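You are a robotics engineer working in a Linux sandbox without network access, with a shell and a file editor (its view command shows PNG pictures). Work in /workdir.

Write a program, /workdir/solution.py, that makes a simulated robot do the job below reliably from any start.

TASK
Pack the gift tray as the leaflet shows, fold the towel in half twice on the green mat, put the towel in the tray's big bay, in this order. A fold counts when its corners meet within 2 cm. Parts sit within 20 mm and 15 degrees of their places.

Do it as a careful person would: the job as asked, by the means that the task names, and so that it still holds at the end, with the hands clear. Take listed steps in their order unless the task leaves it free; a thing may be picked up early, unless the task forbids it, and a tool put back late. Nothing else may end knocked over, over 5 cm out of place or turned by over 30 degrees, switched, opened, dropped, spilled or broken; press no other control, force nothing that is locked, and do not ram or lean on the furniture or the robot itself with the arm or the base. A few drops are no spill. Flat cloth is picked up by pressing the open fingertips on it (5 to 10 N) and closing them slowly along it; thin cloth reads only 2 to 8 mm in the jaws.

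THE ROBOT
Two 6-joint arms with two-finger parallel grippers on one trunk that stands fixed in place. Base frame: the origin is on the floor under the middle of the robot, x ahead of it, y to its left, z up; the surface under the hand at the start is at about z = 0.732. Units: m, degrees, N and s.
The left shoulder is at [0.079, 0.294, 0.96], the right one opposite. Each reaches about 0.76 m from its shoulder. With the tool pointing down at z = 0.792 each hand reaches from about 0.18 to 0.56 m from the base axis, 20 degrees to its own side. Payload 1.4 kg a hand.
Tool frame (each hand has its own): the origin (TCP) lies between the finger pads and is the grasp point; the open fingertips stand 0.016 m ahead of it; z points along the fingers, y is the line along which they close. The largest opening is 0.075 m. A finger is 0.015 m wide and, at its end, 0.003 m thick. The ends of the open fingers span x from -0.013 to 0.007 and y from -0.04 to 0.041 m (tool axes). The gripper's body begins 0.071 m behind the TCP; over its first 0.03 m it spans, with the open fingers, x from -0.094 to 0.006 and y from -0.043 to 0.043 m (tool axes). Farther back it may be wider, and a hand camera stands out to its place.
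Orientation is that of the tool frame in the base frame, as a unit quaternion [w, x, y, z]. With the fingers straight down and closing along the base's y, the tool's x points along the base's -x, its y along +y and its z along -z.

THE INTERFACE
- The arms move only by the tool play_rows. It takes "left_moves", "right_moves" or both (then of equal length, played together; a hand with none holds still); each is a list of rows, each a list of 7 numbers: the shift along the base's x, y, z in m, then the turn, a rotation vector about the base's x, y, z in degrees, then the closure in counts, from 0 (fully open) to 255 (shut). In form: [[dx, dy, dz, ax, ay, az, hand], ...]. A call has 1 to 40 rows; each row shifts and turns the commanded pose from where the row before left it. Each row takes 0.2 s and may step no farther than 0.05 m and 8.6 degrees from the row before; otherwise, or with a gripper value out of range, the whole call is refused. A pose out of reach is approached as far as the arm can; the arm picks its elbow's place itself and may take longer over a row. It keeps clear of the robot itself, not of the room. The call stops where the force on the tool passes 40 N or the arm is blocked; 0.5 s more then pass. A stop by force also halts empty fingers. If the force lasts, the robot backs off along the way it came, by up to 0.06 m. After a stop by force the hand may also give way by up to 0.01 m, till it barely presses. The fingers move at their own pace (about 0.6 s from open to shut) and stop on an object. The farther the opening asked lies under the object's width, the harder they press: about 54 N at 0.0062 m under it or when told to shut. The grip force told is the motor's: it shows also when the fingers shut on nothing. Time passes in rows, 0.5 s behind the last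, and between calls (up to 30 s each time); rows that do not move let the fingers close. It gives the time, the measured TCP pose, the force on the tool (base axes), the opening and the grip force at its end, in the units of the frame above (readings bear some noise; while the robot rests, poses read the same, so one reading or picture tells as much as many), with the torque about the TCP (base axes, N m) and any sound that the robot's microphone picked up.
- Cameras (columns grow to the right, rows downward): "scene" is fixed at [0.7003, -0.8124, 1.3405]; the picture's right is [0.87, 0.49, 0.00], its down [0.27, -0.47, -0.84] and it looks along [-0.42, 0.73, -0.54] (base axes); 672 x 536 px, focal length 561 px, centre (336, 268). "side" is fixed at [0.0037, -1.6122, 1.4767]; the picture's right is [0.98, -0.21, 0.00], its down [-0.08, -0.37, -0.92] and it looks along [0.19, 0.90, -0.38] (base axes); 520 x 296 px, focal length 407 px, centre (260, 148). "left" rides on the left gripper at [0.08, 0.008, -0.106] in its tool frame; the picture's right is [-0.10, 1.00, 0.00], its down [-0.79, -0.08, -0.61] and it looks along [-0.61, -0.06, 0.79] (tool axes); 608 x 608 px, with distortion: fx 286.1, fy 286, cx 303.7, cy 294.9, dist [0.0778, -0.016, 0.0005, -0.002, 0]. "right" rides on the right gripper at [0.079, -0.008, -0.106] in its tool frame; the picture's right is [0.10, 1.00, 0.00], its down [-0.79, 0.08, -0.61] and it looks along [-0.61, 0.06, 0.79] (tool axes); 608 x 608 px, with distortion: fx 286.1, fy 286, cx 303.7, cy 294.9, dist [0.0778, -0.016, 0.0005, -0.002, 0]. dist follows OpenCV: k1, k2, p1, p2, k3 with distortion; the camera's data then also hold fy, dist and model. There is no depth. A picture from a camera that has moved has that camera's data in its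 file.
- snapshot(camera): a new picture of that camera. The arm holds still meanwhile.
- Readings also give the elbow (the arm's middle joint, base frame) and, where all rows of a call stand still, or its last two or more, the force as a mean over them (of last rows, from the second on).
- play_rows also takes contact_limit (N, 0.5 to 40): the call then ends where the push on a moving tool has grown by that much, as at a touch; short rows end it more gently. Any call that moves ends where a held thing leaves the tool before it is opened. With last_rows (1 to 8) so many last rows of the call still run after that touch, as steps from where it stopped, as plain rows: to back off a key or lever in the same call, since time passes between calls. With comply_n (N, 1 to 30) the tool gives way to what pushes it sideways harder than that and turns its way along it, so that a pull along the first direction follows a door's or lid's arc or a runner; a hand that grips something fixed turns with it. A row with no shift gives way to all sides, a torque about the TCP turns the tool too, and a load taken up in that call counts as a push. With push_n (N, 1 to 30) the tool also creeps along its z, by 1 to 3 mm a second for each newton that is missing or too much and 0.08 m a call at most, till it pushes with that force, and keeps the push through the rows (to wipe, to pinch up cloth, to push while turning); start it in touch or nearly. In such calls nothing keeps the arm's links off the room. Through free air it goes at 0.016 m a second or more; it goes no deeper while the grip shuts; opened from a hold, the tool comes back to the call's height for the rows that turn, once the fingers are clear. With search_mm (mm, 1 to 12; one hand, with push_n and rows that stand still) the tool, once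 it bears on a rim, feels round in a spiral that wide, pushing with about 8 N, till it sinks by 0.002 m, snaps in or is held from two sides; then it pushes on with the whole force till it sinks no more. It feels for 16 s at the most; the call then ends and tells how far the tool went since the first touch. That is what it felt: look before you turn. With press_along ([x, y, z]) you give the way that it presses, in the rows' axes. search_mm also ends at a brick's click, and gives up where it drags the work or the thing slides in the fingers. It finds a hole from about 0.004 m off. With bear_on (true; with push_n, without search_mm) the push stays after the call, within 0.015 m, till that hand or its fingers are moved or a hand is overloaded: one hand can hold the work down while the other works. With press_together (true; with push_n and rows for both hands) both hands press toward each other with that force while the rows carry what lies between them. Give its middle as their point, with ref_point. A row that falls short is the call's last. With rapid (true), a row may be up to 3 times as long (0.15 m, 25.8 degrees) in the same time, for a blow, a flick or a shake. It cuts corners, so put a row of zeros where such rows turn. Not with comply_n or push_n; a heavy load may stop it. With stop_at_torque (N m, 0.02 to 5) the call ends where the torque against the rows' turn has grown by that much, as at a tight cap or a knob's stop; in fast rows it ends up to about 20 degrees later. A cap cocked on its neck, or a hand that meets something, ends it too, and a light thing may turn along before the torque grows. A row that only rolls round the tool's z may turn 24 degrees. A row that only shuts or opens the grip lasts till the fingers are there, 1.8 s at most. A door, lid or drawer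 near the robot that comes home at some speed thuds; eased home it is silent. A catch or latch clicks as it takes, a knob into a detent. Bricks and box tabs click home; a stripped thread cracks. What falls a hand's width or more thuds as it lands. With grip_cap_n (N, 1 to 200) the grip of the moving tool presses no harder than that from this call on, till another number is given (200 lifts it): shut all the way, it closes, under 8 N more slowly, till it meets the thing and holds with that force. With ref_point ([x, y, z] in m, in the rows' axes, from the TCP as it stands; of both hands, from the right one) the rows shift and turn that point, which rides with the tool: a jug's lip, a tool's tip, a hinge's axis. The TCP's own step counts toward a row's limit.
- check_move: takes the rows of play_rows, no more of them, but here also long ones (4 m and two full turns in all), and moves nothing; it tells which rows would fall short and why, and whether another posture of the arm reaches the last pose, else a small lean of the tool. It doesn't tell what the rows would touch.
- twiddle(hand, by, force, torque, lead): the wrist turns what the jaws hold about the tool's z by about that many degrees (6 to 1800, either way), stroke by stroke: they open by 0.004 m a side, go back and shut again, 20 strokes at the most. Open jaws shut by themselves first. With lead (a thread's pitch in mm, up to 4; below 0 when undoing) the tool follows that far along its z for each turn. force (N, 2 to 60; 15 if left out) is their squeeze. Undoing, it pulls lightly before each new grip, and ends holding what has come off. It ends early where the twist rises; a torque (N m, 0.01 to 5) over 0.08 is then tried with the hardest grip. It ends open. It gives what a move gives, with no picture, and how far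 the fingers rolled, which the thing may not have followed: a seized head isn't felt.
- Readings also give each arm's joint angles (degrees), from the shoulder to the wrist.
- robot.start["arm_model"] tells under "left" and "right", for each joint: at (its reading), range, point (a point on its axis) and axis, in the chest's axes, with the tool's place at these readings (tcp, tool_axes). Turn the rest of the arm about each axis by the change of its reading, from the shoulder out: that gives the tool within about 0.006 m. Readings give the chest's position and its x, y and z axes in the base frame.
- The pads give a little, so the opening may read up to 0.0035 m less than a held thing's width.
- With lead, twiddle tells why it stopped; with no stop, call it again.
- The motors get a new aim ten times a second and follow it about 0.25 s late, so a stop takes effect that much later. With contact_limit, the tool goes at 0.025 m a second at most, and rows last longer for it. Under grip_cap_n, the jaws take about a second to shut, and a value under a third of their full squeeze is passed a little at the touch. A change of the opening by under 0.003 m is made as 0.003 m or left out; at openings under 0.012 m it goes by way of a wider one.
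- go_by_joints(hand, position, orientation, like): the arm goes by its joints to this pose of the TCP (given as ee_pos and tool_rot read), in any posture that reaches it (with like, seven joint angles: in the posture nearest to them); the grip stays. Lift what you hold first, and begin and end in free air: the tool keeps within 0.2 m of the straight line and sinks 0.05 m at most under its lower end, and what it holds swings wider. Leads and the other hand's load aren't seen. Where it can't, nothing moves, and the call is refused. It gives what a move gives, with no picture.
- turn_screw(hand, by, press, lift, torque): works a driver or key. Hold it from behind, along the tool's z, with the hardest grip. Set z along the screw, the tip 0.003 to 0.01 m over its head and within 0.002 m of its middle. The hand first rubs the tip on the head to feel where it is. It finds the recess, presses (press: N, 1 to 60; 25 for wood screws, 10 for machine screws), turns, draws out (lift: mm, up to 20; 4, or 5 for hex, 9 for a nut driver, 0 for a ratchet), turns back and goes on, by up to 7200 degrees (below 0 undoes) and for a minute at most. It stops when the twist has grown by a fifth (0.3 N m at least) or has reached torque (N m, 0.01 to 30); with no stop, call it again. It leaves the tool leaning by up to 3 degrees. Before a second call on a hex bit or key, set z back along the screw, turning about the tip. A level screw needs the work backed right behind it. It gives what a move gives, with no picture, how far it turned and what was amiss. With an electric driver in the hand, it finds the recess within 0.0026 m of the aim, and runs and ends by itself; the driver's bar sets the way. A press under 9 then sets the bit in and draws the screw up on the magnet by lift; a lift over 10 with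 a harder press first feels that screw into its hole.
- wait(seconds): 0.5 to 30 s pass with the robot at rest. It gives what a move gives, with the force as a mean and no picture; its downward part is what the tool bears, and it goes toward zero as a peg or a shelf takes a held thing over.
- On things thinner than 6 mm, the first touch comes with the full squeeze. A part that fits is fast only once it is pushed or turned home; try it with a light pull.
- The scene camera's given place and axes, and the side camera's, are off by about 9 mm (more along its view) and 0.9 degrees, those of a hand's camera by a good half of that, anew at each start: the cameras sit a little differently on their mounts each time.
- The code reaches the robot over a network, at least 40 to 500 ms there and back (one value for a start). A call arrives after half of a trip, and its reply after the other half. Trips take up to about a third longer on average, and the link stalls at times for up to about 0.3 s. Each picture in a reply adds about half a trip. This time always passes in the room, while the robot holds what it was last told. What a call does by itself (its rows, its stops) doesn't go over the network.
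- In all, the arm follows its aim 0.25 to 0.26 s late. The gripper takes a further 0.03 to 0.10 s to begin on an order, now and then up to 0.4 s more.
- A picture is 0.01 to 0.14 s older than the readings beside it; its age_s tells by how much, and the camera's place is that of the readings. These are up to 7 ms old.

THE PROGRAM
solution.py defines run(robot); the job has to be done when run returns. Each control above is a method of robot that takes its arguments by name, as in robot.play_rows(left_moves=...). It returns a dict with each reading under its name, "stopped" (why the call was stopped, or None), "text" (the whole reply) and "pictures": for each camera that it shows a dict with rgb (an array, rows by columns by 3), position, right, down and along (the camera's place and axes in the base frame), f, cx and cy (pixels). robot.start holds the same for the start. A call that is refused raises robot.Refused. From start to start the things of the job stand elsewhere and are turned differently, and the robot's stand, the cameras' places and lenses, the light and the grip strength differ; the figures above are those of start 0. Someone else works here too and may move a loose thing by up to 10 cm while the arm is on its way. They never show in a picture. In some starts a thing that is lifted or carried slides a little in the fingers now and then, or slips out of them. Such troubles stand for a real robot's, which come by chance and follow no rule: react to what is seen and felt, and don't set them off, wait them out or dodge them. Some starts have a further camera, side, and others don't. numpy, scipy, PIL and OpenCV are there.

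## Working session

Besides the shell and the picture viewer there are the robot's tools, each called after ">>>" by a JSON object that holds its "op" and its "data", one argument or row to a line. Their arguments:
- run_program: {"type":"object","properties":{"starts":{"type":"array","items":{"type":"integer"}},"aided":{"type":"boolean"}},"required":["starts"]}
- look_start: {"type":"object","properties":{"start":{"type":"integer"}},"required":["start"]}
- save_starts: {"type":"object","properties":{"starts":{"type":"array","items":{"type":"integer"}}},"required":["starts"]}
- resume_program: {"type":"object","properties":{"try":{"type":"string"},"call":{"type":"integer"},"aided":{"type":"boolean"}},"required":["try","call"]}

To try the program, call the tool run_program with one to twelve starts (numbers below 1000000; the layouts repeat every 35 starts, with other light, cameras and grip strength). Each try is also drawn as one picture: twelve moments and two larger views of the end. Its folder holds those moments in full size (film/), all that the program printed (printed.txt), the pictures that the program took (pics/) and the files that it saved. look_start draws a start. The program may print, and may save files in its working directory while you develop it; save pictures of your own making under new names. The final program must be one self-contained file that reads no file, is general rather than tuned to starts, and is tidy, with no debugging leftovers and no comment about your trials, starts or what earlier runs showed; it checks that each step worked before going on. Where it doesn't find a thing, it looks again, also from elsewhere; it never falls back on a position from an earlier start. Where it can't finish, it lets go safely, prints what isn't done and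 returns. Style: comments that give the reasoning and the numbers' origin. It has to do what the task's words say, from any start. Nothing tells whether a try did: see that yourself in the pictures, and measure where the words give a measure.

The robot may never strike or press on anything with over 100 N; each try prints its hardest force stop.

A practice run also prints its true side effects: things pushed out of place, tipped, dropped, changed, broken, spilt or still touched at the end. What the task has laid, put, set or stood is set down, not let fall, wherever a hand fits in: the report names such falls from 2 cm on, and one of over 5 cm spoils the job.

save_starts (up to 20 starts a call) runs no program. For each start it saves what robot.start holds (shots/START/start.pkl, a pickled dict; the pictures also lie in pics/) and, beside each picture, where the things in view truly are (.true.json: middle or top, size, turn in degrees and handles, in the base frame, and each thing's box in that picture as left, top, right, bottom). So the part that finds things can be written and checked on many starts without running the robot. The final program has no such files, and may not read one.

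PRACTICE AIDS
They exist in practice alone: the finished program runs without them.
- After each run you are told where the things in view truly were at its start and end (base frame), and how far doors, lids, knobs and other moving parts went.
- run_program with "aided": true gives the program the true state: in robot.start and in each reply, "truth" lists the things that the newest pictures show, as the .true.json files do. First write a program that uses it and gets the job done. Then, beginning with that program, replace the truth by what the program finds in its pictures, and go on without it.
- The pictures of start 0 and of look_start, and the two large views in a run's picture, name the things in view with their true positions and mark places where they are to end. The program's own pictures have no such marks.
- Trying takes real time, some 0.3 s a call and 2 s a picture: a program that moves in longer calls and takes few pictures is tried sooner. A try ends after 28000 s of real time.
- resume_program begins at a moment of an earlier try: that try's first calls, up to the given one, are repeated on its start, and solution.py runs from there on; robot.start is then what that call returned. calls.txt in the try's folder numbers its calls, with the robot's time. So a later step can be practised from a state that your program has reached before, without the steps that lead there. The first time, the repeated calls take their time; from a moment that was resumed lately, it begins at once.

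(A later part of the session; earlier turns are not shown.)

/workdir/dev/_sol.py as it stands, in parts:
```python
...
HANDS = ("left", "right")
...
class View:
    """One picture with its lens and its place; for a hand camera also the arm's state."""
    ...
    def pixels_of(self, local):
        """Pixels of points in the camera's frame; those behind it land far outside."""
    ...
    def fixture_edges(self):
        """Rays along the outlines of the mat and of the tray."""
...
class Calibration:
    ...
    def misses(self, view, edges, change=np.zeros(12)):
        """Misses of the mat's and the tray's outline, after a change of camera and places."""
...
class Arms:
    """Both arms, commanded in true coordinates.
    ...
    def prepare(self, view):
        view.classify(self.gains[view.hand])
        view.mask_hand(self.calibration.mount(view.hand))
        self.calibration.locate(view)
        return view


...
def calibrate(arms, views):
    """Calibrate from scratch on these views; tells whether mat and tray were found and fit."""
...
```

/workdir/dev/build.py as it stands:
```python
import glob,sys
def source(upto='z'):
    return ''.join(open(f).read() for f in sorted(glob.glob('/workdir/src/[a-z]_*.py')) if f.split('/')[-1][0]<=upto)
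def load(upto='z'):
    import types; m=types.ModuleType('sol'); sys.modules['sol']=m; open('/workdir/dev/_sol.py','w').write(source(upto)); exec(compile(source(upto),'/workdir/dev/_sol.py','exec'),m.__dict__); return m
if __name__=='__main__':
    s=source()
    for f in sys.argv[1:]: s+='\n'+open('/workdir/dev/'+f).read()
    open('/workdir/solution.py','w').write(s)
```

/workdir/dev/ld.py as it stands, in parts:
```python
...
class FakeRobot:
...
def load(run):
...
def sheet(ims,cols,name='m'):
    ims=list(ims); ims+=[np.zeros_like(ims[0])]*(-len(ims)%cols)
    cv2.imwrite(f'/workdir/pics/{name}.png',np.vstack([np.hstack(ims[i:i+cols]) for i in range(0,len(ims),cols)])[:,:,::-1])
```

```bash
cd /workdir; cat src/e_arms.py; cat dev/lg.py; cat dev/ld.py; ls dev
```

```text
# ---------------------------------------------------------------------------------------------
# Moving the arms
# ---------------------------------------------------------------------------------------------

ROW_SHIFT, ROW_TURN = 0.040, 7.0     # per row at full pace, safely under 0.05 m and 8.6 degrees
STRETCHED_ELBOW = 50.0
TRAVEL_MARGIN = 0.010                # the hand trails its path by about this much at full pace


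def joint_line(*corners):
    """Joint angles along straight lines between the corners, at most 2 degrees apart."""
    return np.vstack([np.linspace(a, b, 2 + int(np.abs(b - a).max() / 2))
                      for a, b in zip(corners, corners[1:])])


def pose_line(*corners):
    """Poses along straight lines between the corners, at most 8 mm and 3 degrees apart."""
    poses = [corners[0]]
    for a, b in zip(corners, corners[1:]):
        distance, angle = gap(a, b)
        count = 1 + int(max(distance / 0.008, angle / 3))
        poses += [blend(a, b, k / count) for k in range(1, count + 1)]
    return poses


class Arms:
    """Both arms, commanded in true coordinates.

    Every move is reckoned from where the readings put the arm, so errors of tracking never add up.
    """

    def __init__(self, robot):
        self.robot = robot
        self.calibration = Calibration()
        self.joints, self.opening, self.squeeze, self.force = {}, {}, {}, {}
        self.slack = {hand: np.zeros(6) for hand in HANDS}
        self.asked_opening = {hand: OPEN for hand in HANDS}
        self.gains = {hand: np.ones(3) for hand in HANDS}      # each camera's white balance
        self.read(robot.start)

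    def read(self, reply):
        for hand in HANDS:
            joints = np.delete(reply[hand + "_joint angles"], 2)
            moved = joints - self.joints.get(hand, joints)
            self.slack[hand] = np.where(abs(moved) > 0.25, -BACKLASH * np.sign(moved), self.slack[hand])
            self.joints[hand] = joints
            self.opening[hand] = reply[hand + "_gripper_width"]
            self.squeeze[hand] = reply[hand + "_grasp_force"]
            self.force[hand] = np.array(reply[hand + "_contact_force"])

    def tool(self, hand):
        return self.calibration.true_tool(hand, self.joints[hand], self.slack[hand])

    def reach(self, hand, tools, room=1.0):
        """The joint angles along a run of tool poses; None if the arm cannot follow it."""
        path = []
        for tool in tools:
            joints = self.calibration.joints_for(hand, tool)
            if joint_room(joints) < room or (path and np.abs(joints - path[-1]).max() > 60):
                return None
            path.append(joints)

    def above(self, hand, tool, height):
        """The pose that much higher, drawn in a little if the arm is at full stretch; else None."""
        inward = unit((ARM_BASE[hand] - tool[:3, 3]) * (1, 1, 0))
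        poses = (shifted(tool, height * UP + pull * inward) for pull in np.arange(0, 0.005 + abs(height) / 3, 0.003))
        return next((lifted for lifted in poses if self.reach(hand, [lifted]) is not None), None)

    def headroom(self, hand, joints, space, margin, opening, load=()):
        """How far the arm, and a load given in tool axes, stay above things within the margin."""
        tool = self.calibration.true_tool(hand, joints)
        links = carry(tool @ inverse(arm_chain(hand, joints)[0]), link_points(hand, joints))
        own = np.vstack([hand_points(round(opening, 3)), np.reshape(load, (-1, 3))])
        points = np.vstack([carry(tool, own), links])
        low, high = OTHER_ARM[hand]
        return -1.0 if ((points > low) & (points < high)).all(1).any() else space.headroom(points, margin)

    def is_free(self, hand, path, space, opening, load=()):
        """Whether a path keeps its distance, which may shrink within 6 degrees of its ends."""
        from_ends = np.minimum(np.abs(path - path[0]).max(1), np.abs(path - path[-1]).max(1))
        for k in np.argsort(np.arange(len(path)) % 5, kind="stable"):     # coarse first
            margin = TRAVEL_MARGIN if from_ends[k] > 6 else 0.0
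            if from_ends[k] > 1 and self.headroom(hand, path[k], space, margin, opening, load) < margin:
                return False
        return True

    def send(self, poses, openings, **options):
        """Play rows through the given poses (as the robot reads them); tells why it stopped."""
        rows = {}
        for hand, run in poses.items():
            closures = np.interp(openings[hand], (0, OPEN), (255, 0))
            rows[hand] = [[*map(float, b[:3, 3] - a[:3, 3]),
                           *map(float, rotation_vector(b[:3, :3] @ a[:3, :3].T)), round(closure)]
                          for a, b, closure in zip(run, run[1:], map(float, closures))]
            self.asked_opening[hand] = openings[hand][-1]
        for first in range(0, max(map(len, rows.values())), 40):
            reply = self.robot.play_rows(
                **{hand + "_moves": rows[hand][first:first + 40] for hand in rows}, **options)
            self.read(reply)
            if reply["stopped"]:
                return reply["stopped"]
        return None

    def follow(self, paths, pace=1.0, opening=None, **options):
        """Follow joint paths of equal length, starting and ending gently."""
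        paths = {hand: np.vstack([self.joints[hand], path]) for hand, path in paths.items()}
        steps = []
        for hand, path in paths.items():
            poses = [arm_chain(hand, joints)[0] for joints in path]
            gaps = np.array([gap(a, b) for a, b in zip(poses, poses[1:])])
            steps.append((gaps / (ROW_SHIFT, ROW_TURN)).max(1) / pace + 1e-9)
        progress = np.r_[0, np.max(steps, axis=0).cumsum()]
        # A row at the end lets the arm come to rest; stretched out, it swings for a second more.
        stretched = min(path[-1, 2] for path in paths.values()) < STRETCHED_ELBOW
        rows = np.r_[0, 0.5, np.ones(int(progress[-1])), 0.5, np.zeros(6 if stretched else 1)].cumsum()
        rows *= progress[-1] / rows[-1]
        poses, openings = {}, {}
        for hand, path in paths.items():
            joints = np.array([np.interp(rows, progress, column) for column in path.T]).T
            poses[hand] = [arm_chain(hand, row)[0] for row in joints]
            openings[hand] = [self.asked_opening[hand] if opening is None else opening] * (len(rows) - 1)
        return self.send(poses, openings, **options)

    def move(self, runs, pace=0.5, **options):
        """Take each tool in a straight line through its poses; tells why it stopped."""
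        count = max(len(pose_line(self.tool(hand), run[0])) for hand, run in runs.items())
        paths = {}
        for hand, run in runs.items():
            lead_in = [blend(self.tool(hand), run[0], k / count) for k in range(1, count)]
            paths[hand] = self.reach(hand, lead_in + list(run), room=-3.0)
            if paths[hand] is None:
                raise Trouble(f"the {hand} arm cannot reach where it should go")
        return self.follow(paths, pace, **options)

    def arrive(self, hand, goal, strokes=3):
        """Go slowly to a pose near things; tells whether nothing kept the tool from getting there.

        Friction leaves a stroke up to 5 mm off, with the arm stretched up to 15 mm, so more strokes
        follow. A stroke that ends much farther off has met something.
        """
        stretched = int(self.joints[hand][2] < STRETCHED_ELBOW)
        limit = 0.020 if stretched else 0.012
        for _ in range(strokes + stretched):
            distance, angle = gap(self.tool(hand), goal)
            if distance < 0.15 * limit and angle < 1.5:
                break
            if self.move({hand: [goal]}, pace=0.2) or gap(self.tool(hand), goal)[0] > limit:
                return False
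        return self.tool(hand)[2, 3] - goal[2, 3] < limit / 2

    def rise(self, hand, height, pace=0.3):
        """Lift or lower the hand, as far as it can be; tells why it stopped."""
        tools = [self.above(hand, self.tool(hand), step) for step in np.linspace(0, height, 7)[1:]]
        tools = [tool for tool in tools if tool is not None]
        return self.move({hand: tools}, pace) if tools else None

    def grip(self, hands, opening, rows=1, **options):
        """Change the opening over a number of rows while the hands stand still."""
        return self.send({hand: [np.eye(4)] * (rows + 1) for hand in hands},
                         {hand: np.linspace(self.asked_opening[hand], opening, rows + 1)[1:]
                          for hand in hands}, **options)

    def route(self, hand, goal, space, opening):
        """A free joint path to the goal: straight if possible, else with the arm drawn up and aside."""
        start = self.joints[hand]

        def aside(joints, up, out=0, swing=0):
            joints = joints + up * np.array([0, -1, 0.3, 0.4, 0, 0]) + (swing, out, -out, 0, 0, 0)
            return np.clip(joints, JOINT_RANGE[:, 0] + 2, JOINT_RANGE[:, 1] - 2)

        steps = sorted(itertools.product((8, 16, 0, 28), (0, 12, 24, -12), (0, 8, 20, -10)), key=np.linalg.norm)
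        detours = [[aside((start + goal) / 2, up)] for up in (0, 8, 16)]
        detours += [[aside(start, *step), aside(goal, *step)] for step in steps]
        detours += [[aside(start, *step), PARKED[hand], aside(goal, *step)] for step in steps]
        paths = (joint_line(start, *detour, goal) for detour in detours)
        return next((path for path in paths if self.is_free(hand, path, space, opening)), None)

    def travel(self, hand, goal, space, opening=OPEN):
        """Take the empty hand through free air to these joint angles."""
        if np.abs(goal - self.joints[hand]).max() < 1 and abs(opening - self.opening[hand]) < 0.004:
            return
        for _ in range(2):
            path = self.route(hand, goal, space, max(opening, self.opening[hand]))
            if path is None:
                raise Trouble(f"the {hand} arm finds no free way")
            stopped = self.follow({hand: path}, opening=opening)
            if not stopped and gap(self.tool(hand), self.calibration.true_tool(hand, goal))[0] < 0.02:
                return
        raise Trouble(f"the {hand} arm was stopped on its way")

    def picture(self, hand):
        view = View(self.robot.snapshot(camera=hand)["pictures"][hand], hand, self.joints[hand],
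                    self.slack[hand], self.opening[hand])
        return self.prepare(view)

    def prepare(self, view):
        view.classify(self.gains[view.hand])
        view.mask_hand(self.calibration.mount(view.hand))
        self.calibration.locate(view)
        return view


def posture(hand, x, y, z, heading, tilt, bank):
    return solve_arm(hand, pose((x, y, z), tool_axes(heading, tilt, bank)))


# Out of the other arm's way and high above everything, in front of the own shoulder.
PARKED = {"left": posture("left", 0.29, 0.31, 0.97, 0, 5, 0),
          "right": posture("right", 0.28, -0.42, 0.97, -25, 5, 0)}


def parking_box(hand):
    """The corners of a box around the parked hand and its wrist, with 2 cm to spare."""
    points = np.vstack([carry(arm_chain(hand, PARKED[hand])[0], hand_points(OPEN)), link_points(hand, PARKED[hand])])
    return points.min(0) - 0.02, points.max(0) + 0.02


OTHER_ARM = {"left": parking_box("right"), "right": parking_box("left")}

# Where the arms look from before anything is known (x, y, z, heading, tilt, bank): high and near
# the robot. Together these views cover the table and turn every joint both ways.
SURVEY = {"left": [(0.42, 0.30, 1.02, 25, 25, 0), (0.44, 0.20, 1.00, -10, 25, 0),
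                   (0.48, 0.29, 0.93, -35, 15, -10), (0.45, 0.06, 0.86, -65, 25, -20),
                   (0.23, 0.03, 0.87, -10, 15, -10), (0.34, 0.20, 1.00, -45, 40, 5),
                   (0.23, 0.23, 0.87, 5, -25, -20), (0.30, 0.26, 0.97, 30, 0, 0)],
          "right": [(0.42, -0.15, 1.00, 10, 25, 0), (0.46, 0.00, 0.98, 95, 35, 0),
                    (0.32, -0.21, 0.92, 95, 10, -30), (0.34, -0.33, 0.87, 70, 30, 15),
                    (0.42, -0.54, 0.90, 35, 15, 0), (0.40, -0.42, 1.00, -15, 20, 0),
                    (0.30, -0.24, 0.88, -65, -5, 30)]}
from ld import *
import io
def ckpt(run,n=None):
    import glob,sol
    fs=sorted(glob.glob(f'/workdir/runs/{run}/ck_*.pkl'),key=lambda f:int(f.split('_')[-1][:-4])); f=fs[0] if n is None else f'/workdir/runs/{run}/ck_{n}.pkl'
    class U(pickle.Unpickler):
        def persistent_load(s,p): return None if p=='tap' else getattr(sol,p[4:])
    return U(open(f,'rb')).load()[0]
class Log:
    def __init__(s,run):
        s.d=pickle.load(open(f'/workdir/runs/{run}/log.pkl','rb')); s.L=s.d['log']; s.sc=ckpt(run); s.arms=s.sc.arms; s.parts={p.name:p for p in s.sc.parts}
        s.byn={e['n']:k for k,e in enumerate(s.L)}
    def view(s,n):
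        e=s.e=s.L[s.byn[n]]
        if 'state' in e: s.arms.calibration.state=e['state'].copy()
        v=s.arms.prepare(View(e['pic'],e['cam'],e['joints'],e['slack'],e['opening']))
        if 'camera' in e:
            v.camera,v.tool=e['camera'],e['tool']
            for p in s.sc.parts: p.pose=e['poses'][p.name]
        m=s.d['T'].get('green mat'); s.G=s.arms.calibration.mat@inverse(flat_pose(*m['top'][:2],MAT_Z,wrap(m['yaw']+90,180))) if m else None
        return v
    def truth(s,name):
        n=NAMES[list(s.parts).index(name)]; t=next((t for t in s.e['truth'] if t['name']==n),None)
        return None if t is None else s.G@flat_pose(*t['centre'][:2],t['foot_top_z'][0],t['yaw']+(90 if 'slide' in n else 0))
import os; os.environ['OMP_NUM_THREADS']='1'
import build,pickle,time; build.load('y'); from sol import *
np.set_printoptions(linewidth=220,suppress=True,precision=4)
class FakeRobot:
    def __init__(s,start): s.start=start
def load(run):
    d=pickle.load(open(f'/workdir/runs/{run}/log.pkl','rb')); arms=Arms(FakeRobot(d['log'][0]['read']))
    arms.calibration.state=d['state']; arms.calibration.covariance=d['cov']; arms.gains=d['gains']; V=[]
    for e in d['log']:
        if e['cam'] in HANDS: v=arms.prepare(View(e['pic'],e['cam'],e['joints'],e['slack'],e['opening']))
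        else: v=View(e['pic']); v.classify(np.ones(3))
        v.e=e; V.append(v)
    m=d['T'].get('green mat'); G=arms.calibration.mat@inverse(flat_pose(*m['top'][:2],MAT_Z,wrap(m['yaw']+90,180))) if m else None
    return arms,V,d,G
NAMES=['blue left-foot slide','blue right-foot slide','soap bar','nail brush','bubble bath']
def crop(v,c,size,out=300,img=None):
    u=v.project(np.array([c]))[0]; z=((c-v.camera[:3,3])@v.camera[:3,2]); k=out/(size*286/z*(1+.5*np.sum(((u-v.centre)/286)**2)))
    M=np.array([[k,0,out/2-k*u[0]],[0,k,out/2-k*u[1]]]); return cv2.warpAffine(v.rgb if img is None else img,M,(out,out),flags=cv2.INTER_CUBIC),M
def sheet(ims,cols,name='m'):
    ims=list(ims); ims+=[np.zeros_like(ims[0])]*(-len(ims)%cols)
    cv2.imwrite(f'/workdir/pics/{name}.png',np.vstack([np.hstack(ims[i:i+cols]) for i in range(0,len(ims),cols)])[:,:,::-1])
_sol.py
aid.py
allplan.sh
build.py
cal0.pkl
cal3.pkl
cal6.pkl
carve.py
chk_survey.py
ckpos.py
doe.py
ds.py
e1.py
e10.py
e11.py
e12.py
e13.py
e14.py
e15.py
e2.py
e3.py
e4.py
e5.py
e6.py
e7.py
e8.py
e9.py
ev.py
fitm.py
geo.py
geo2.py
kin.py
kin_.py
ld.py
lg.py
lib0.py
mk_tw.py
mkdata.py
mot.py
ov.py
p.py
pnp.py
res.py
sh.py
sh2.py
sm.py
spy.py
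stereo.py
sub.py
t_a.py
t_cal.py
t_cal2.py
t_cn.py
t_col.py
t_col2.py
t_dry.py
t_dry2.py
t_ev.py
t_f1.py
t_f2.py
t_find.py
t_fit.py
t_g.py
t_h.py
t_held.py
t_lr.py
t_mv.py
t_pk.py
t_plan.py
t_rest.py
t_rest2.py
t_show.py
t_show2.py
t_sur.py
t_tc.py
t_top.py
t_tray.py
t_tw.py
t_tw2.py
t_tw3.py
t_tw4.py
t_v.py
t_wb.py
t_x.py
t_z.py
tl.py
tlog.sh
truthsight.py
tw.py
variant.txt
```

```bash
cd /workdir/dev; cat t_sur.py | head -40; cat > t_c31.py <<'E'
from ld import *
import sys
run=sys.argv[1]
d=pickle.load(open(f'/workdir/runs/{run}/log.pkl','rb')); arms=Arms(FakeRobot(d['log'][0]['read']))
V=[arms.prepare(View(e['pic'],e['cam'],e['joints'],e['slack'],e['opening'])) for e in d['log'][:15]]
import sol
fw=sol.fits_well
def f(m): print('fit',len(m),np.median(m)); return True
sol.fits_well=f
print(calibrate(arms,V), arms.calibration.state[48:], arms.gains, d['T']['green mat']['top'])
ims=[]
for v in V:
    im=v.rgb.copy(); im[v.wood]=im[v.wood]//2+(0,0,120); 
    e=v.fixture_edges(); ms=arms.calibration.misses(v,e)
    for rays,m in zip(e,ms):
        for p,x in zip(v.pixels_of(rays),m): cv2.circle(im,tuple(int(a) for a in p),2,(0,255,0) if abs(x)<.8 else (255,255,0) if abs(x)<2 else (255,0,0),-1)
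    ims.append(cv2.resize(im,(400,400),interpolation=cv2.INTER_AREA)); print([ (len(m),round(float(np.median(np.abs(m))),2)) for m in ms if len(m)])
sheet(ims[7:],4)
E
python3 t_c31.py 032_start31
```

```text
from ld import *
import sys
ims=[]
for run in sys.argv[1:]:
    arms,V,d,G=load(run); V=V[:15]; t0=time.time()
    L,W=find_surroundings(V,arms.calibration)
    t=[t for v in V for t in v.e['truth'] if t['name']=='leaflet'][0]
    F=G@flat_pose(*t['centre'][:2],TABLE_Z,t['yaw']+90); l=carry(inverse(F),L)
    print(run,(l[[0,4]][:,:2]*1e3).round().ravel(),carry(inverse(arms.calibration.mat),W)[:,1].min().round(3),round(time.time()-t0,1))
    for v in (V[1],V[5],V[8],V[13]):
        im=v.rgb.copy()
        for i,j in((0,1),(1,2),(2,3),(3,0),(4,5),(5,6),(6,7),(7,4),(0,4),(1,5)):
            P=np.linspace(L[i],L[j],30); P=P[v.depths(P)>.02]
            for p in v.project(P): cv2.circle(im,tuple(np.clip(p,-99,999).astype(int)),2,(255,0,255),-1)
        ims.append(cv2.resize(im[:480],None,fx=.6,fy=.6,interpolation=cv2.INTER_AREA))
sheet(ims[:12],4)
fit 2059 0.16766480687633148
fit 787 1.0746610243342358
True [ 447.6689   -8.9763    0.4868  451.2766 -434.3114    0.2983] {'left': array([1.4488, 1.52  , 1.5983]), 'right': array([0.9069, 0.9559, 0.978 ])} [0.445, -0.015, 0.732]
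[(96, 0.13)]
[(152, 0.17)]
[(82, 0.14), (45, 1.39)]
[(150, 0.18), (50, 1.64)]
[(241, 0.15), (39, 1.68)]
[(128, 0.22), (80, 2.15)]
[(103, 0.29)]
[(168, 0.15)]
[(155, 0.29), (106, 0.48)]
[(173, 0.16)]
[(247, 0.11), (22, 0.11)]
[(80, 0.46), (76, 0.95)]
[(103, 0.99)]
[(103, 0.22), (173, 0.83)]
[(181, 0.17), (93, 1.67)]
```

View /workdir/pics/m.png

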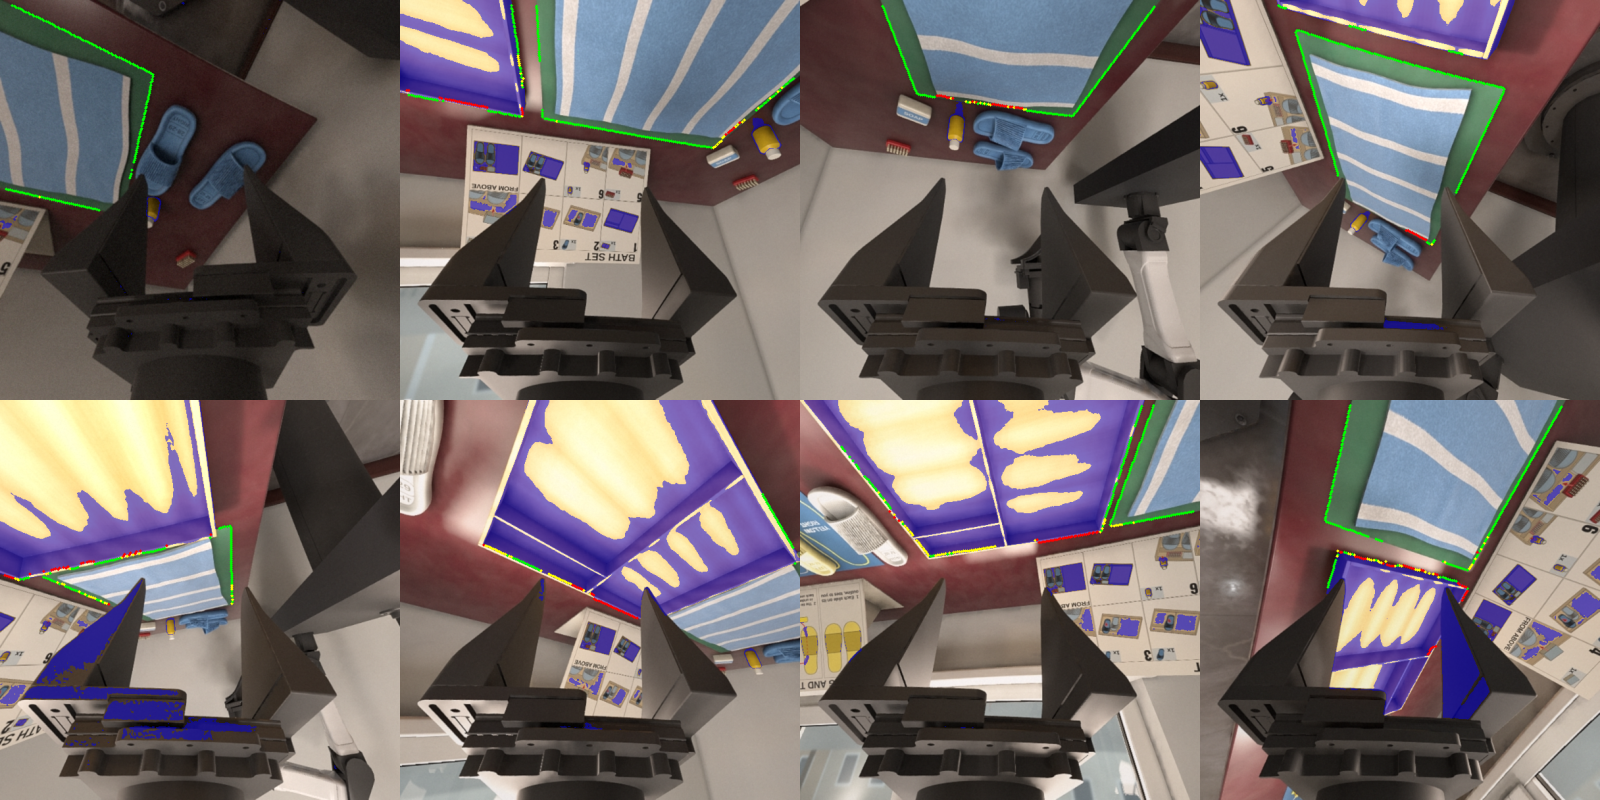

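```bash
cd /workdir/dev; cat > t_x1.py <<'E'
from ld import *
import glob
d=pickle.load(open(f'/workdir/runs/032_start31/log.pkl','rb'))
V=[e['pic']['rgb'] for e in d['log'][:15]]
def prof(im,p,q,n=14): 
    for t in np.linspace(0,1,n): x,y=(np.array(p)*(1-t)+np.array(q)*t).round().astype(int); print(im[y,x],end='')
    print()
prof(V[12],(150,100),(175,110)); prof(V[12],(300,100),(330,100),5); prof(V[12],(100,60),(160,70),8); prof(V[13],(330,215),(330,245),20);prof(V[8],(180,150),(215,150),20)
sheet([V[12][:400],V[13][:400],V[8][:400],V[14][:400]],2)
for f in sorted(glob.glob('/workdir/runs/03[012]_*/log.pkl')):
    g=pickle.load(open(f,'rb'))['gains']; print(f[14:25],*[g[h].round(2) for h in HANDS])
E
python3 t_x1.py
```

```text
[164 128 119][161 128 117][161 128 119][163 130 119][165 129 115][211 182 139][255 245 193][255 247 196][255 246 196][255 247 194][220 175 108][209 150  86][216 161  96][219 164 102]
[255 252 216][255 253 223][255 252 217][254 253 212][255 251 207]
[162 120 113][158 117 109][156 111 105][159 114 108][158 115 109][159 120 110][168 130 121][170 135 126]
[122  77  34][125  81  36][162 126  78][255 236 190][253 233 200][251 228 213][252 226 213][249 220 208][240 208 195][237 204 190][226 188 176][217 175 165][193 152 143][171 129 121][159 115 108][133  83  79][123  71  67][114  60  58][109  57  56][106  52  53]
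[253 205 136][196 154 100][97 69 37][92 66 40][87 62 38][78 56 37][126 108  94][149 131 121][175 156 144][196 174 163][206 182 170][214 189 175][220 194 181][221 196 181][220 194 181][218 192 179][218 193 180][216 190 177][209 185 172][188 176 161]
030_start0/ [0.95 0.94 0.9 ] [0.94 0.98 0.98]
030_start11 [1.01 1.01 1.01] [1.02 1.03 1.04]
030_start12 [0.88 0.93 0.97] [0.86 0.89 0.88]
030_start26 [1.03 1.02 1.02] [1.15 1.1  1.02]
030_start3/ [0.72 0.73 0.74] [0.81 0.82 0.83]
030_start5/ [0.71 0.74 0.81] [1.1  1.14 1.26]
031_start10 [0.94 0.9  0.86] [0.83 0.83 0.79]
031_start14 [0.78 0.8  0.85] [0.84 0.86 0.9 ]
031_start15 [0.9  0.88 0.88] [0.97 0.98 0.97]
031_start16 [1.02 1.02 1.  ] [1.09 1.17 1.2 ]
031_start17 [1.   1.02 1.09] [0.92 0.97 1.  ]
031_start19 [0.9  0.89 0.89] [0.92 0.95 0.99]
031_start20 [1.05 1.06 1.07] [1.21 1.22 1.22]
031_start21 [1.04 1.08 1.13] [1.21 0.93 0.82]
031_start23 [1.09 1.11 1.12] [1.05 1.1  1.13]
032_start10 [0.94 0.9  0.86] [0.83 0.82 0.79]
032_start21 [1.04 1.08 1.13] [1.3  0.99 0.87]
032_start22 [1.11 1.04 1.02] [1.1  1.1  1.11]
032_start25 [1.08 1.16 1.24] [0.96 0.95 0.95]
032_start27 [0.88 0.86 0.86] [1.   1.   0.99]
032_start28 [0.98 1.   1.  ] [1.12 1.16 1.17]
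032_start29 [0.87 0.88 0.9 ] [0.82 0.85 0.89]
032_start30 [0.83 0.86 0.88] [0.81 0.84 0.84]
032_start31 [1.5  1.58 1.67] [0.87 0.92 0.94]
032_start32 [0.87 0.86 0.83] [1.08 1.05 1.  ]
```

View /workdir/pics/m.png

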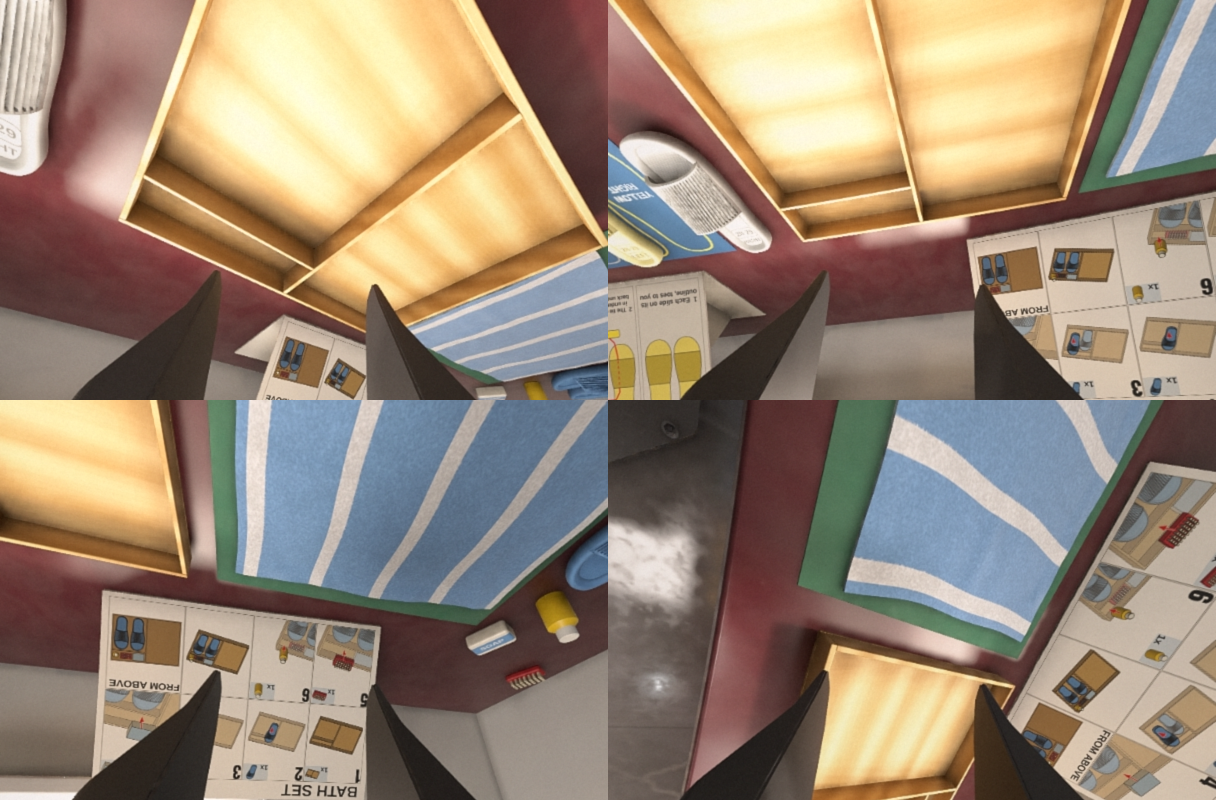

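```bash
cd /workdir; cat src/g_sight.py
```

```text
# ---------------------------------------------------------------------------------------------
# Finding the parts in pictures
# ---------------------------------------------------------------------------------------------

# Each material's colour after white balance, as (red - green, green - blue) in shares of the
# brightness: a line from its purest to its most washed-out look, and how far off it may be.
COLOURS = {"table": ((0.33, -0.012), (0.015, 0.012), 0), "mat": ((-0.13, 0.09), (-0.06, 0.045), 0),
           "cloth": ((-0.078, -0.073), (-0.05, -0.045), 0), "stripe": ((-0.05, -0.045), (0.003, 0.01), 0),
           "wood": ((0.17, 0.17), (0.06, 0.10), 0), "grey": ((0.0, 0.005), (0.02, 0.035), 0),
           "foam": ((-0.12, -0.13), (-0.088, -0.086), 0.09),
           "soap": ((0.03, 0.058), (-0.015, -0.005), 0.04), "label": ((-0.09, -0.083), (0.005, 0.02), 0.06),
           "red": ((0.60, -0.01), (0.38, -0.015), 0.16), "bristles": ((0.45, 0.0), (0.025, 0.057), 0.04),
           "yellow": ((0.10, 0.35), (0.075, 0.24), 0.09), "cap": ((0.012, 0.032), (0.005, 0.018), 0.04)}
COLOUR_STEP = 0.015      # a colour nearer to one material by this much counts fully for it

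# Large things are drawn from many points, as some of these may lie behind the camera.
TABLE_CLOUD = box_surface((-0.2, -0.8, -0.02), (0.49, 0.493, TABLE_Z - MAT_Z), 0.03)
MAT_CLOUD = box_surface((*-MAT_HALF, -0.002), (*MAT_HALF, 0.001), 0.02)
TRAY_CLOUDS = [box_surface(corners.min(0), corners.max(0), 0.02) for corners in TRAY_SOLIDS]


def colour_distance(hues, name):
    a, b = np.array(COLOURS[name][:2], np.float32)
    along = np.clip((hues - a) @ (b - a) / ((b - a) @ (b - a)), 0, 1)
    return np.linalg.norm(hues - a - along[..., None] * (b - a), axis=-1)


class Solid:
    """A convex body that shows some of the materials; with none given, it may show anything."""

    def __init__(self, points, *materials):
        self.points, self.materials = points, materials
        self.faces = spatial.ConvexHull(points).equations

    def may_hide(self, eye, points):
        """It cannot if it is flat, or if one of its faces has the eye and the points outside."""
        core = points.mean(0) + 0.8 * (points - points.mean(0))      # their place is not exact
        heights = np.vstack([eye, core]) @ self.faces[:, :3].T + self.faces[:, 3]
        return self.points[:, 2].max() > TOWEL_Z + 0.002 and not (heights > -0.003).all(0).any()


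class Screen:
    """A view cast onto a plane through the scene: there, straight edges are straight again."""

    def __init__(self, view, frame, half, cell):
        self.grid = Grid(-np.ones(2) * half, np.ones(2) * half + cell / 2, cell)
        self.camera, self.to_plane = view.camera[:3, 3], inverse(frame)
        self.eye = carry(self.to_plane, self.camera)
        pixels = view.project(self.grid.points @ frame[:3, :2].T + frame[:3, 3])
        self.hues = -np.diff(sample(view.shares, pixels), axis=-1)
        self.steps = sample(view.steps, pixels)
        self.clear = sample(view.clear.astype(np.float32), pixels) > 0.9

    def blank(self):
        return np.zeros(self.grid.shape, np.uint8)

    def paint(self, image, points, value):
        local = carry(self.to_plane, points) - self.eye
        local = local[local[:, 2] < -0.01]
        if len(local) > 2:
            flat = self.eye[:2] - local[:, :2] * self.eye[2] / local[:, 2:]
            fill_hull(image, (flat - self.grid.low)[:, ::-1] / self.grid.cell, value)

    def weigh(self, part, solids, frame=None):
        """Per colour of the part, how far each cell speaks for it (+1) or for its background (-1).

        The solids are listed from back to front. Cells where one may hide the part count nothing.
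        """
        behind, hidden = self.blank(), self.blank()
        for k, solid in enumerate(solids):
            hides = (not solid.materials if frame is None
                     else solid.may_hide(self.camera, carry(frame, part.surface)))
            self.paint(hidden if hides else behind, solid.points, k + 1)
        kinds = [("grey",)] + [solid.materials or ("grey",) for solid in solids]
        background = np.ones(self.grid.shape, np.float32)
        for name in {name for k in np.unique(behind) for name in kinds[k]}:
            cells = np.array([name in kind for kind in kinds])[behind]
            background[cells] = np.minimum(background[cells], colour_distance(self.hues[cells], name))
        self.clear &= hidden == 0
        # A colour that is neither's, as of a side lit by its surroundings, counts hardly at all.
        lowest = np.interp(background, (0.025, 0.05), (-1, -0.1))
        # Lit from above, foam has the towel's blue. There a slide is told by its outline: a step in
        # brightness of 2.5 % a pixel counts as much as a strip of its colour 7.5 mm wide.
        alike = np.array([part.soft and "cloth" in kind for kind in kinds])[behind] & (self.hues[..., 1] < -0.03)
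        lowest[alike] = -0.25
        self.edges = self.clear * alike * (np.minimum(self.steps / 0.025, 1) - 0.5) * 0.015 / self.grid.cell
        self.evidence = []
        for name in part.colours:
            lead = np.minimum(background, COLOURS[name][2]) - colour_distance(self.hues, name)
            self.evidence.append(np.float32(self.clear * np.clip(lead / COLOUR_STEP, lowest, 1)))
        return self

    def masks(self, part, frame):
        """The cells that each colour of the part would cover."""
        labels = self.blank()
        pieces = sorted(zip(part.solids(frame), part.pieces),
                        key=lambda piece: -np.linalg.norm(piece[0].mean(0) - self.camera))
        for corners, (colour, _) in pieces:
            self.paint(labels, corners, part.colours.index(colour) + 1)
        return [labels == k + 1 for k in range(len(part.colours))]

    def score(self, part, frame):
        """The evidence under the part's silhouette, as an area."""
        masks = self.masks(part, frame)
        total = sum(evidence[mask].sum() for evidence, mask in zip(self.evidence, masks))
        if part.soft:
            total += self.edges[cv2.morphologyEx(np.uint8(masks[0]), cv2.MORPH_GRADIENT, disc(1)) > 0].sum() / 2
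        return total * self.grid.cell ** 2

    def areas(self, part, frame):
        """The area of the part's silhouette that is in sight, and its whole area."""
        covered = np.any(self.masks(part, frame), axis=0)
        return np.array([(covered & self.clear).sum(), covered.sum()]) * self.grid.cell ** 2


def facing_screen(view, part, frame, solids):
    middle = carry(frame, part.middle)
    towards = unit(view.camera[:3, 3] - middle)
    across = unit(np.cross(view.camera[:3, 1], towards))
    return Screen(view, pose(middle, np.c_[across, np.cross(towards, across), towards]),
                  1.2 * part.radius + 0.02, part.radius / 90).weigh(part, solids, frame)


def polish(part, frame, screens, axes, spreads):
    """The pose with the most evidence near this one, found by ever smaller steps.

    `spreads` tell how far the part may plausibly have shifted along (m) and turned about (degrees)
    each of the axes, which pass through its middle; 0 where it cannot have. Returns the pose and
    its score.
    """
    middle = carry(frame, part.middle)
    spreads = np.array(spreads, float)
    free = np.flatnonzero(spreads)
    units = np.r_[np.ones(3), np.ones(3) * math.degrees(1 / part.radius)]

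    def moved(change):
        turn = rotation(axes @ change[3:])
        return pose(middle + axes @ change[:3] - turn @ middle, turn) @ frame

    @functools.lru_cache(maxsize=None)
    def merit(change):
        # Straying by a spread costs as much as missing a strip of 0.5 mm along the part.
        strain = np.sum((np.array(change)[free] / spreads[free]) ** 2) * 0.001 * part.radius
        return sum(screen.score(part, moved(np.array(change))) for screen in screens) - strain

    singles = [sign * np.eye(6)[k] * units for k in free for sign in (1, -1)]
    pairs = [a + b for a, b in itertools.combinations(singles, 2) if not a @ b]
    best = np.zeros(6)
    for size in (0.004, 0.002, 0.001, 0.0005):
        for _ in range(12):
            before = best
            for steps in (singles, pairs):
                for step in steps if best is before else []:
                    best = max(best, np.round(best + size * step, 6), key=lambda change: merit(tuple(change)))
            if best is before:
                break
    return moved(best), merit(tuple(best))


def likely_spots(part, views, middle, reach, solids):
    """Where around `middle`, and at its height, the views agree on the part's colours; best first."""
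    screens = [Screen(view, pose(middle), reach, 0.005).weigh(part, solids) for view in views]
    evidence = sum(np.max(screen.evidence, axis=0) for screen in screens)
    evidence = cv2.GaussianBlur(evidence, (0, 0), part.radius / 4 / 0.005)
    peaks = (evidence == cv2.dilate(evidence, disc(int(part.radius / 0.005)))) & (evidence > 0.1)
    spots = screens[0].grid.points[peaks][np.argsort(-evidence[peaks])]
    return [middle + np.r_[spot, 0] for spot in spots]


def sweep(part, views, frames, solids):
    """Shift each of some poses, which share their middle, to its best place nearby.

    On a level screen a shift of the part just shifts its silhouette, so one correlation tries all
    shifts. Returns the best of them.
    """
    cell = part.radius / 25
    steps = int((0.015 + part.radius / 3) / cell)
    level = pose(carry(frames[0], part.middle))
    half = (int((part.radius + 0.04) / cell) + steps) * cell
    screens = [Screen(view, level, half, cell).weigh(part, solids, frames[0]) for view in views]
    results = []
    for frame in frames:
        scores = sum(cv2.matchTemplate(evidence, mask[steps:-steps, steps:-steps].astype(np.float32), cv2.TM_CCORR)
                     * screen.eye[2] / np.linalg.norm(screen.eye)      # a slanted view is drawn out
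                     for screen in screens for evidence, mask in zip(screen.evidence, screen.masks(part, frame)))
        best = np.unravel_index(scores.argmax(), scores.shape)
        results.append((shifted(frame, np.r_[(np.array(best) - steps) * cell, 0]), scores[best]))
    return max(results, key=lambda result: result[1])[0]


# The words on the slides' heels as strokes (mm, to the right and up from the word's middle).
WORDS = {"left slide": [[(-13, 3.6), (-13, -3.4), (-8, -3.4)],
                        [(-1, 3.4), (-6, 3.4), (-6, -3.4), (-0.7, -3.4)], [(-6, 0), (-1.3, 0)],
                        [(6.5, 3.4), (1.8, 3.4), (1.8, -3.6)], [(1.8, -0.2), (6.3, -0.2)],
                        [(8, 3.4), (14.2, 3.4)], [(11.2, 3.4), (11.2, -3.6)]],
         "right slide": [[(-13.6, -3), (-13.6, 2.7), (-10.8, 2.7), (-9.7, 1.3), (-10.8, -0.2), (-13.6, -0.2)],
                         [(-11.3, -0.2), (-9.5, -3)], [(-7.2, 3), (-7.2, -3)],
                         [(0, 1.7), (-2, 2.8), (-4, 2), (-4.7, 0), (-4, -2.2), (-2, -2.8), (0.2, -2),
                          (0.2, -0.3), (-2, -0.3)],
                         [(2.7, 3), (2.7, -3)], [(7, 3), (7, -3)], [(2.7, 0), (7, 0)],
                         [(9, 2.7), (14, 2.7)], [(11.4, 2.7), (11.4, -3)]]}
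WORD_MIDDLE = np.array([-0.073, 0.0, 0.016])      # in the slide's frame


def read_heel(view, frame):
    """How well the heel of a slide in this pose correlates with each of the two words."""
    def fine_detail(image):
        return cv2.GaussianBlur(image, (0, 0), 1.5) - cv2.GaussianBlur(image, (0, 0), 6)

    down, right = np.mgrid[-44:44, -80:80] * 0.00025       # 4 cells to the mm, 6 mm to spare
    pixels = view.project(carry(frame, WORD_MIDDLE - np.dstack([down, right, 0 * down])))
    heel = fine_detail(np.log(sample(view.brightness, pixels) + 1))
    scores = []
    for strokes in WORDS.values():
        word = np.ones(heel.shape, np.float32)
        cv2.polylines(word, [np.int32(np.multiply(stroke, (4, -4)) + (80.5, 44.5)) for stroke in strokes], False, 0, 5)
        scores.append(cv2.matchTemplate(heel, fine_detail(word)[24:-24, 24:-24], cv2.TM_CCOEFF_NORMED).max())
    return np.array(scores)
```

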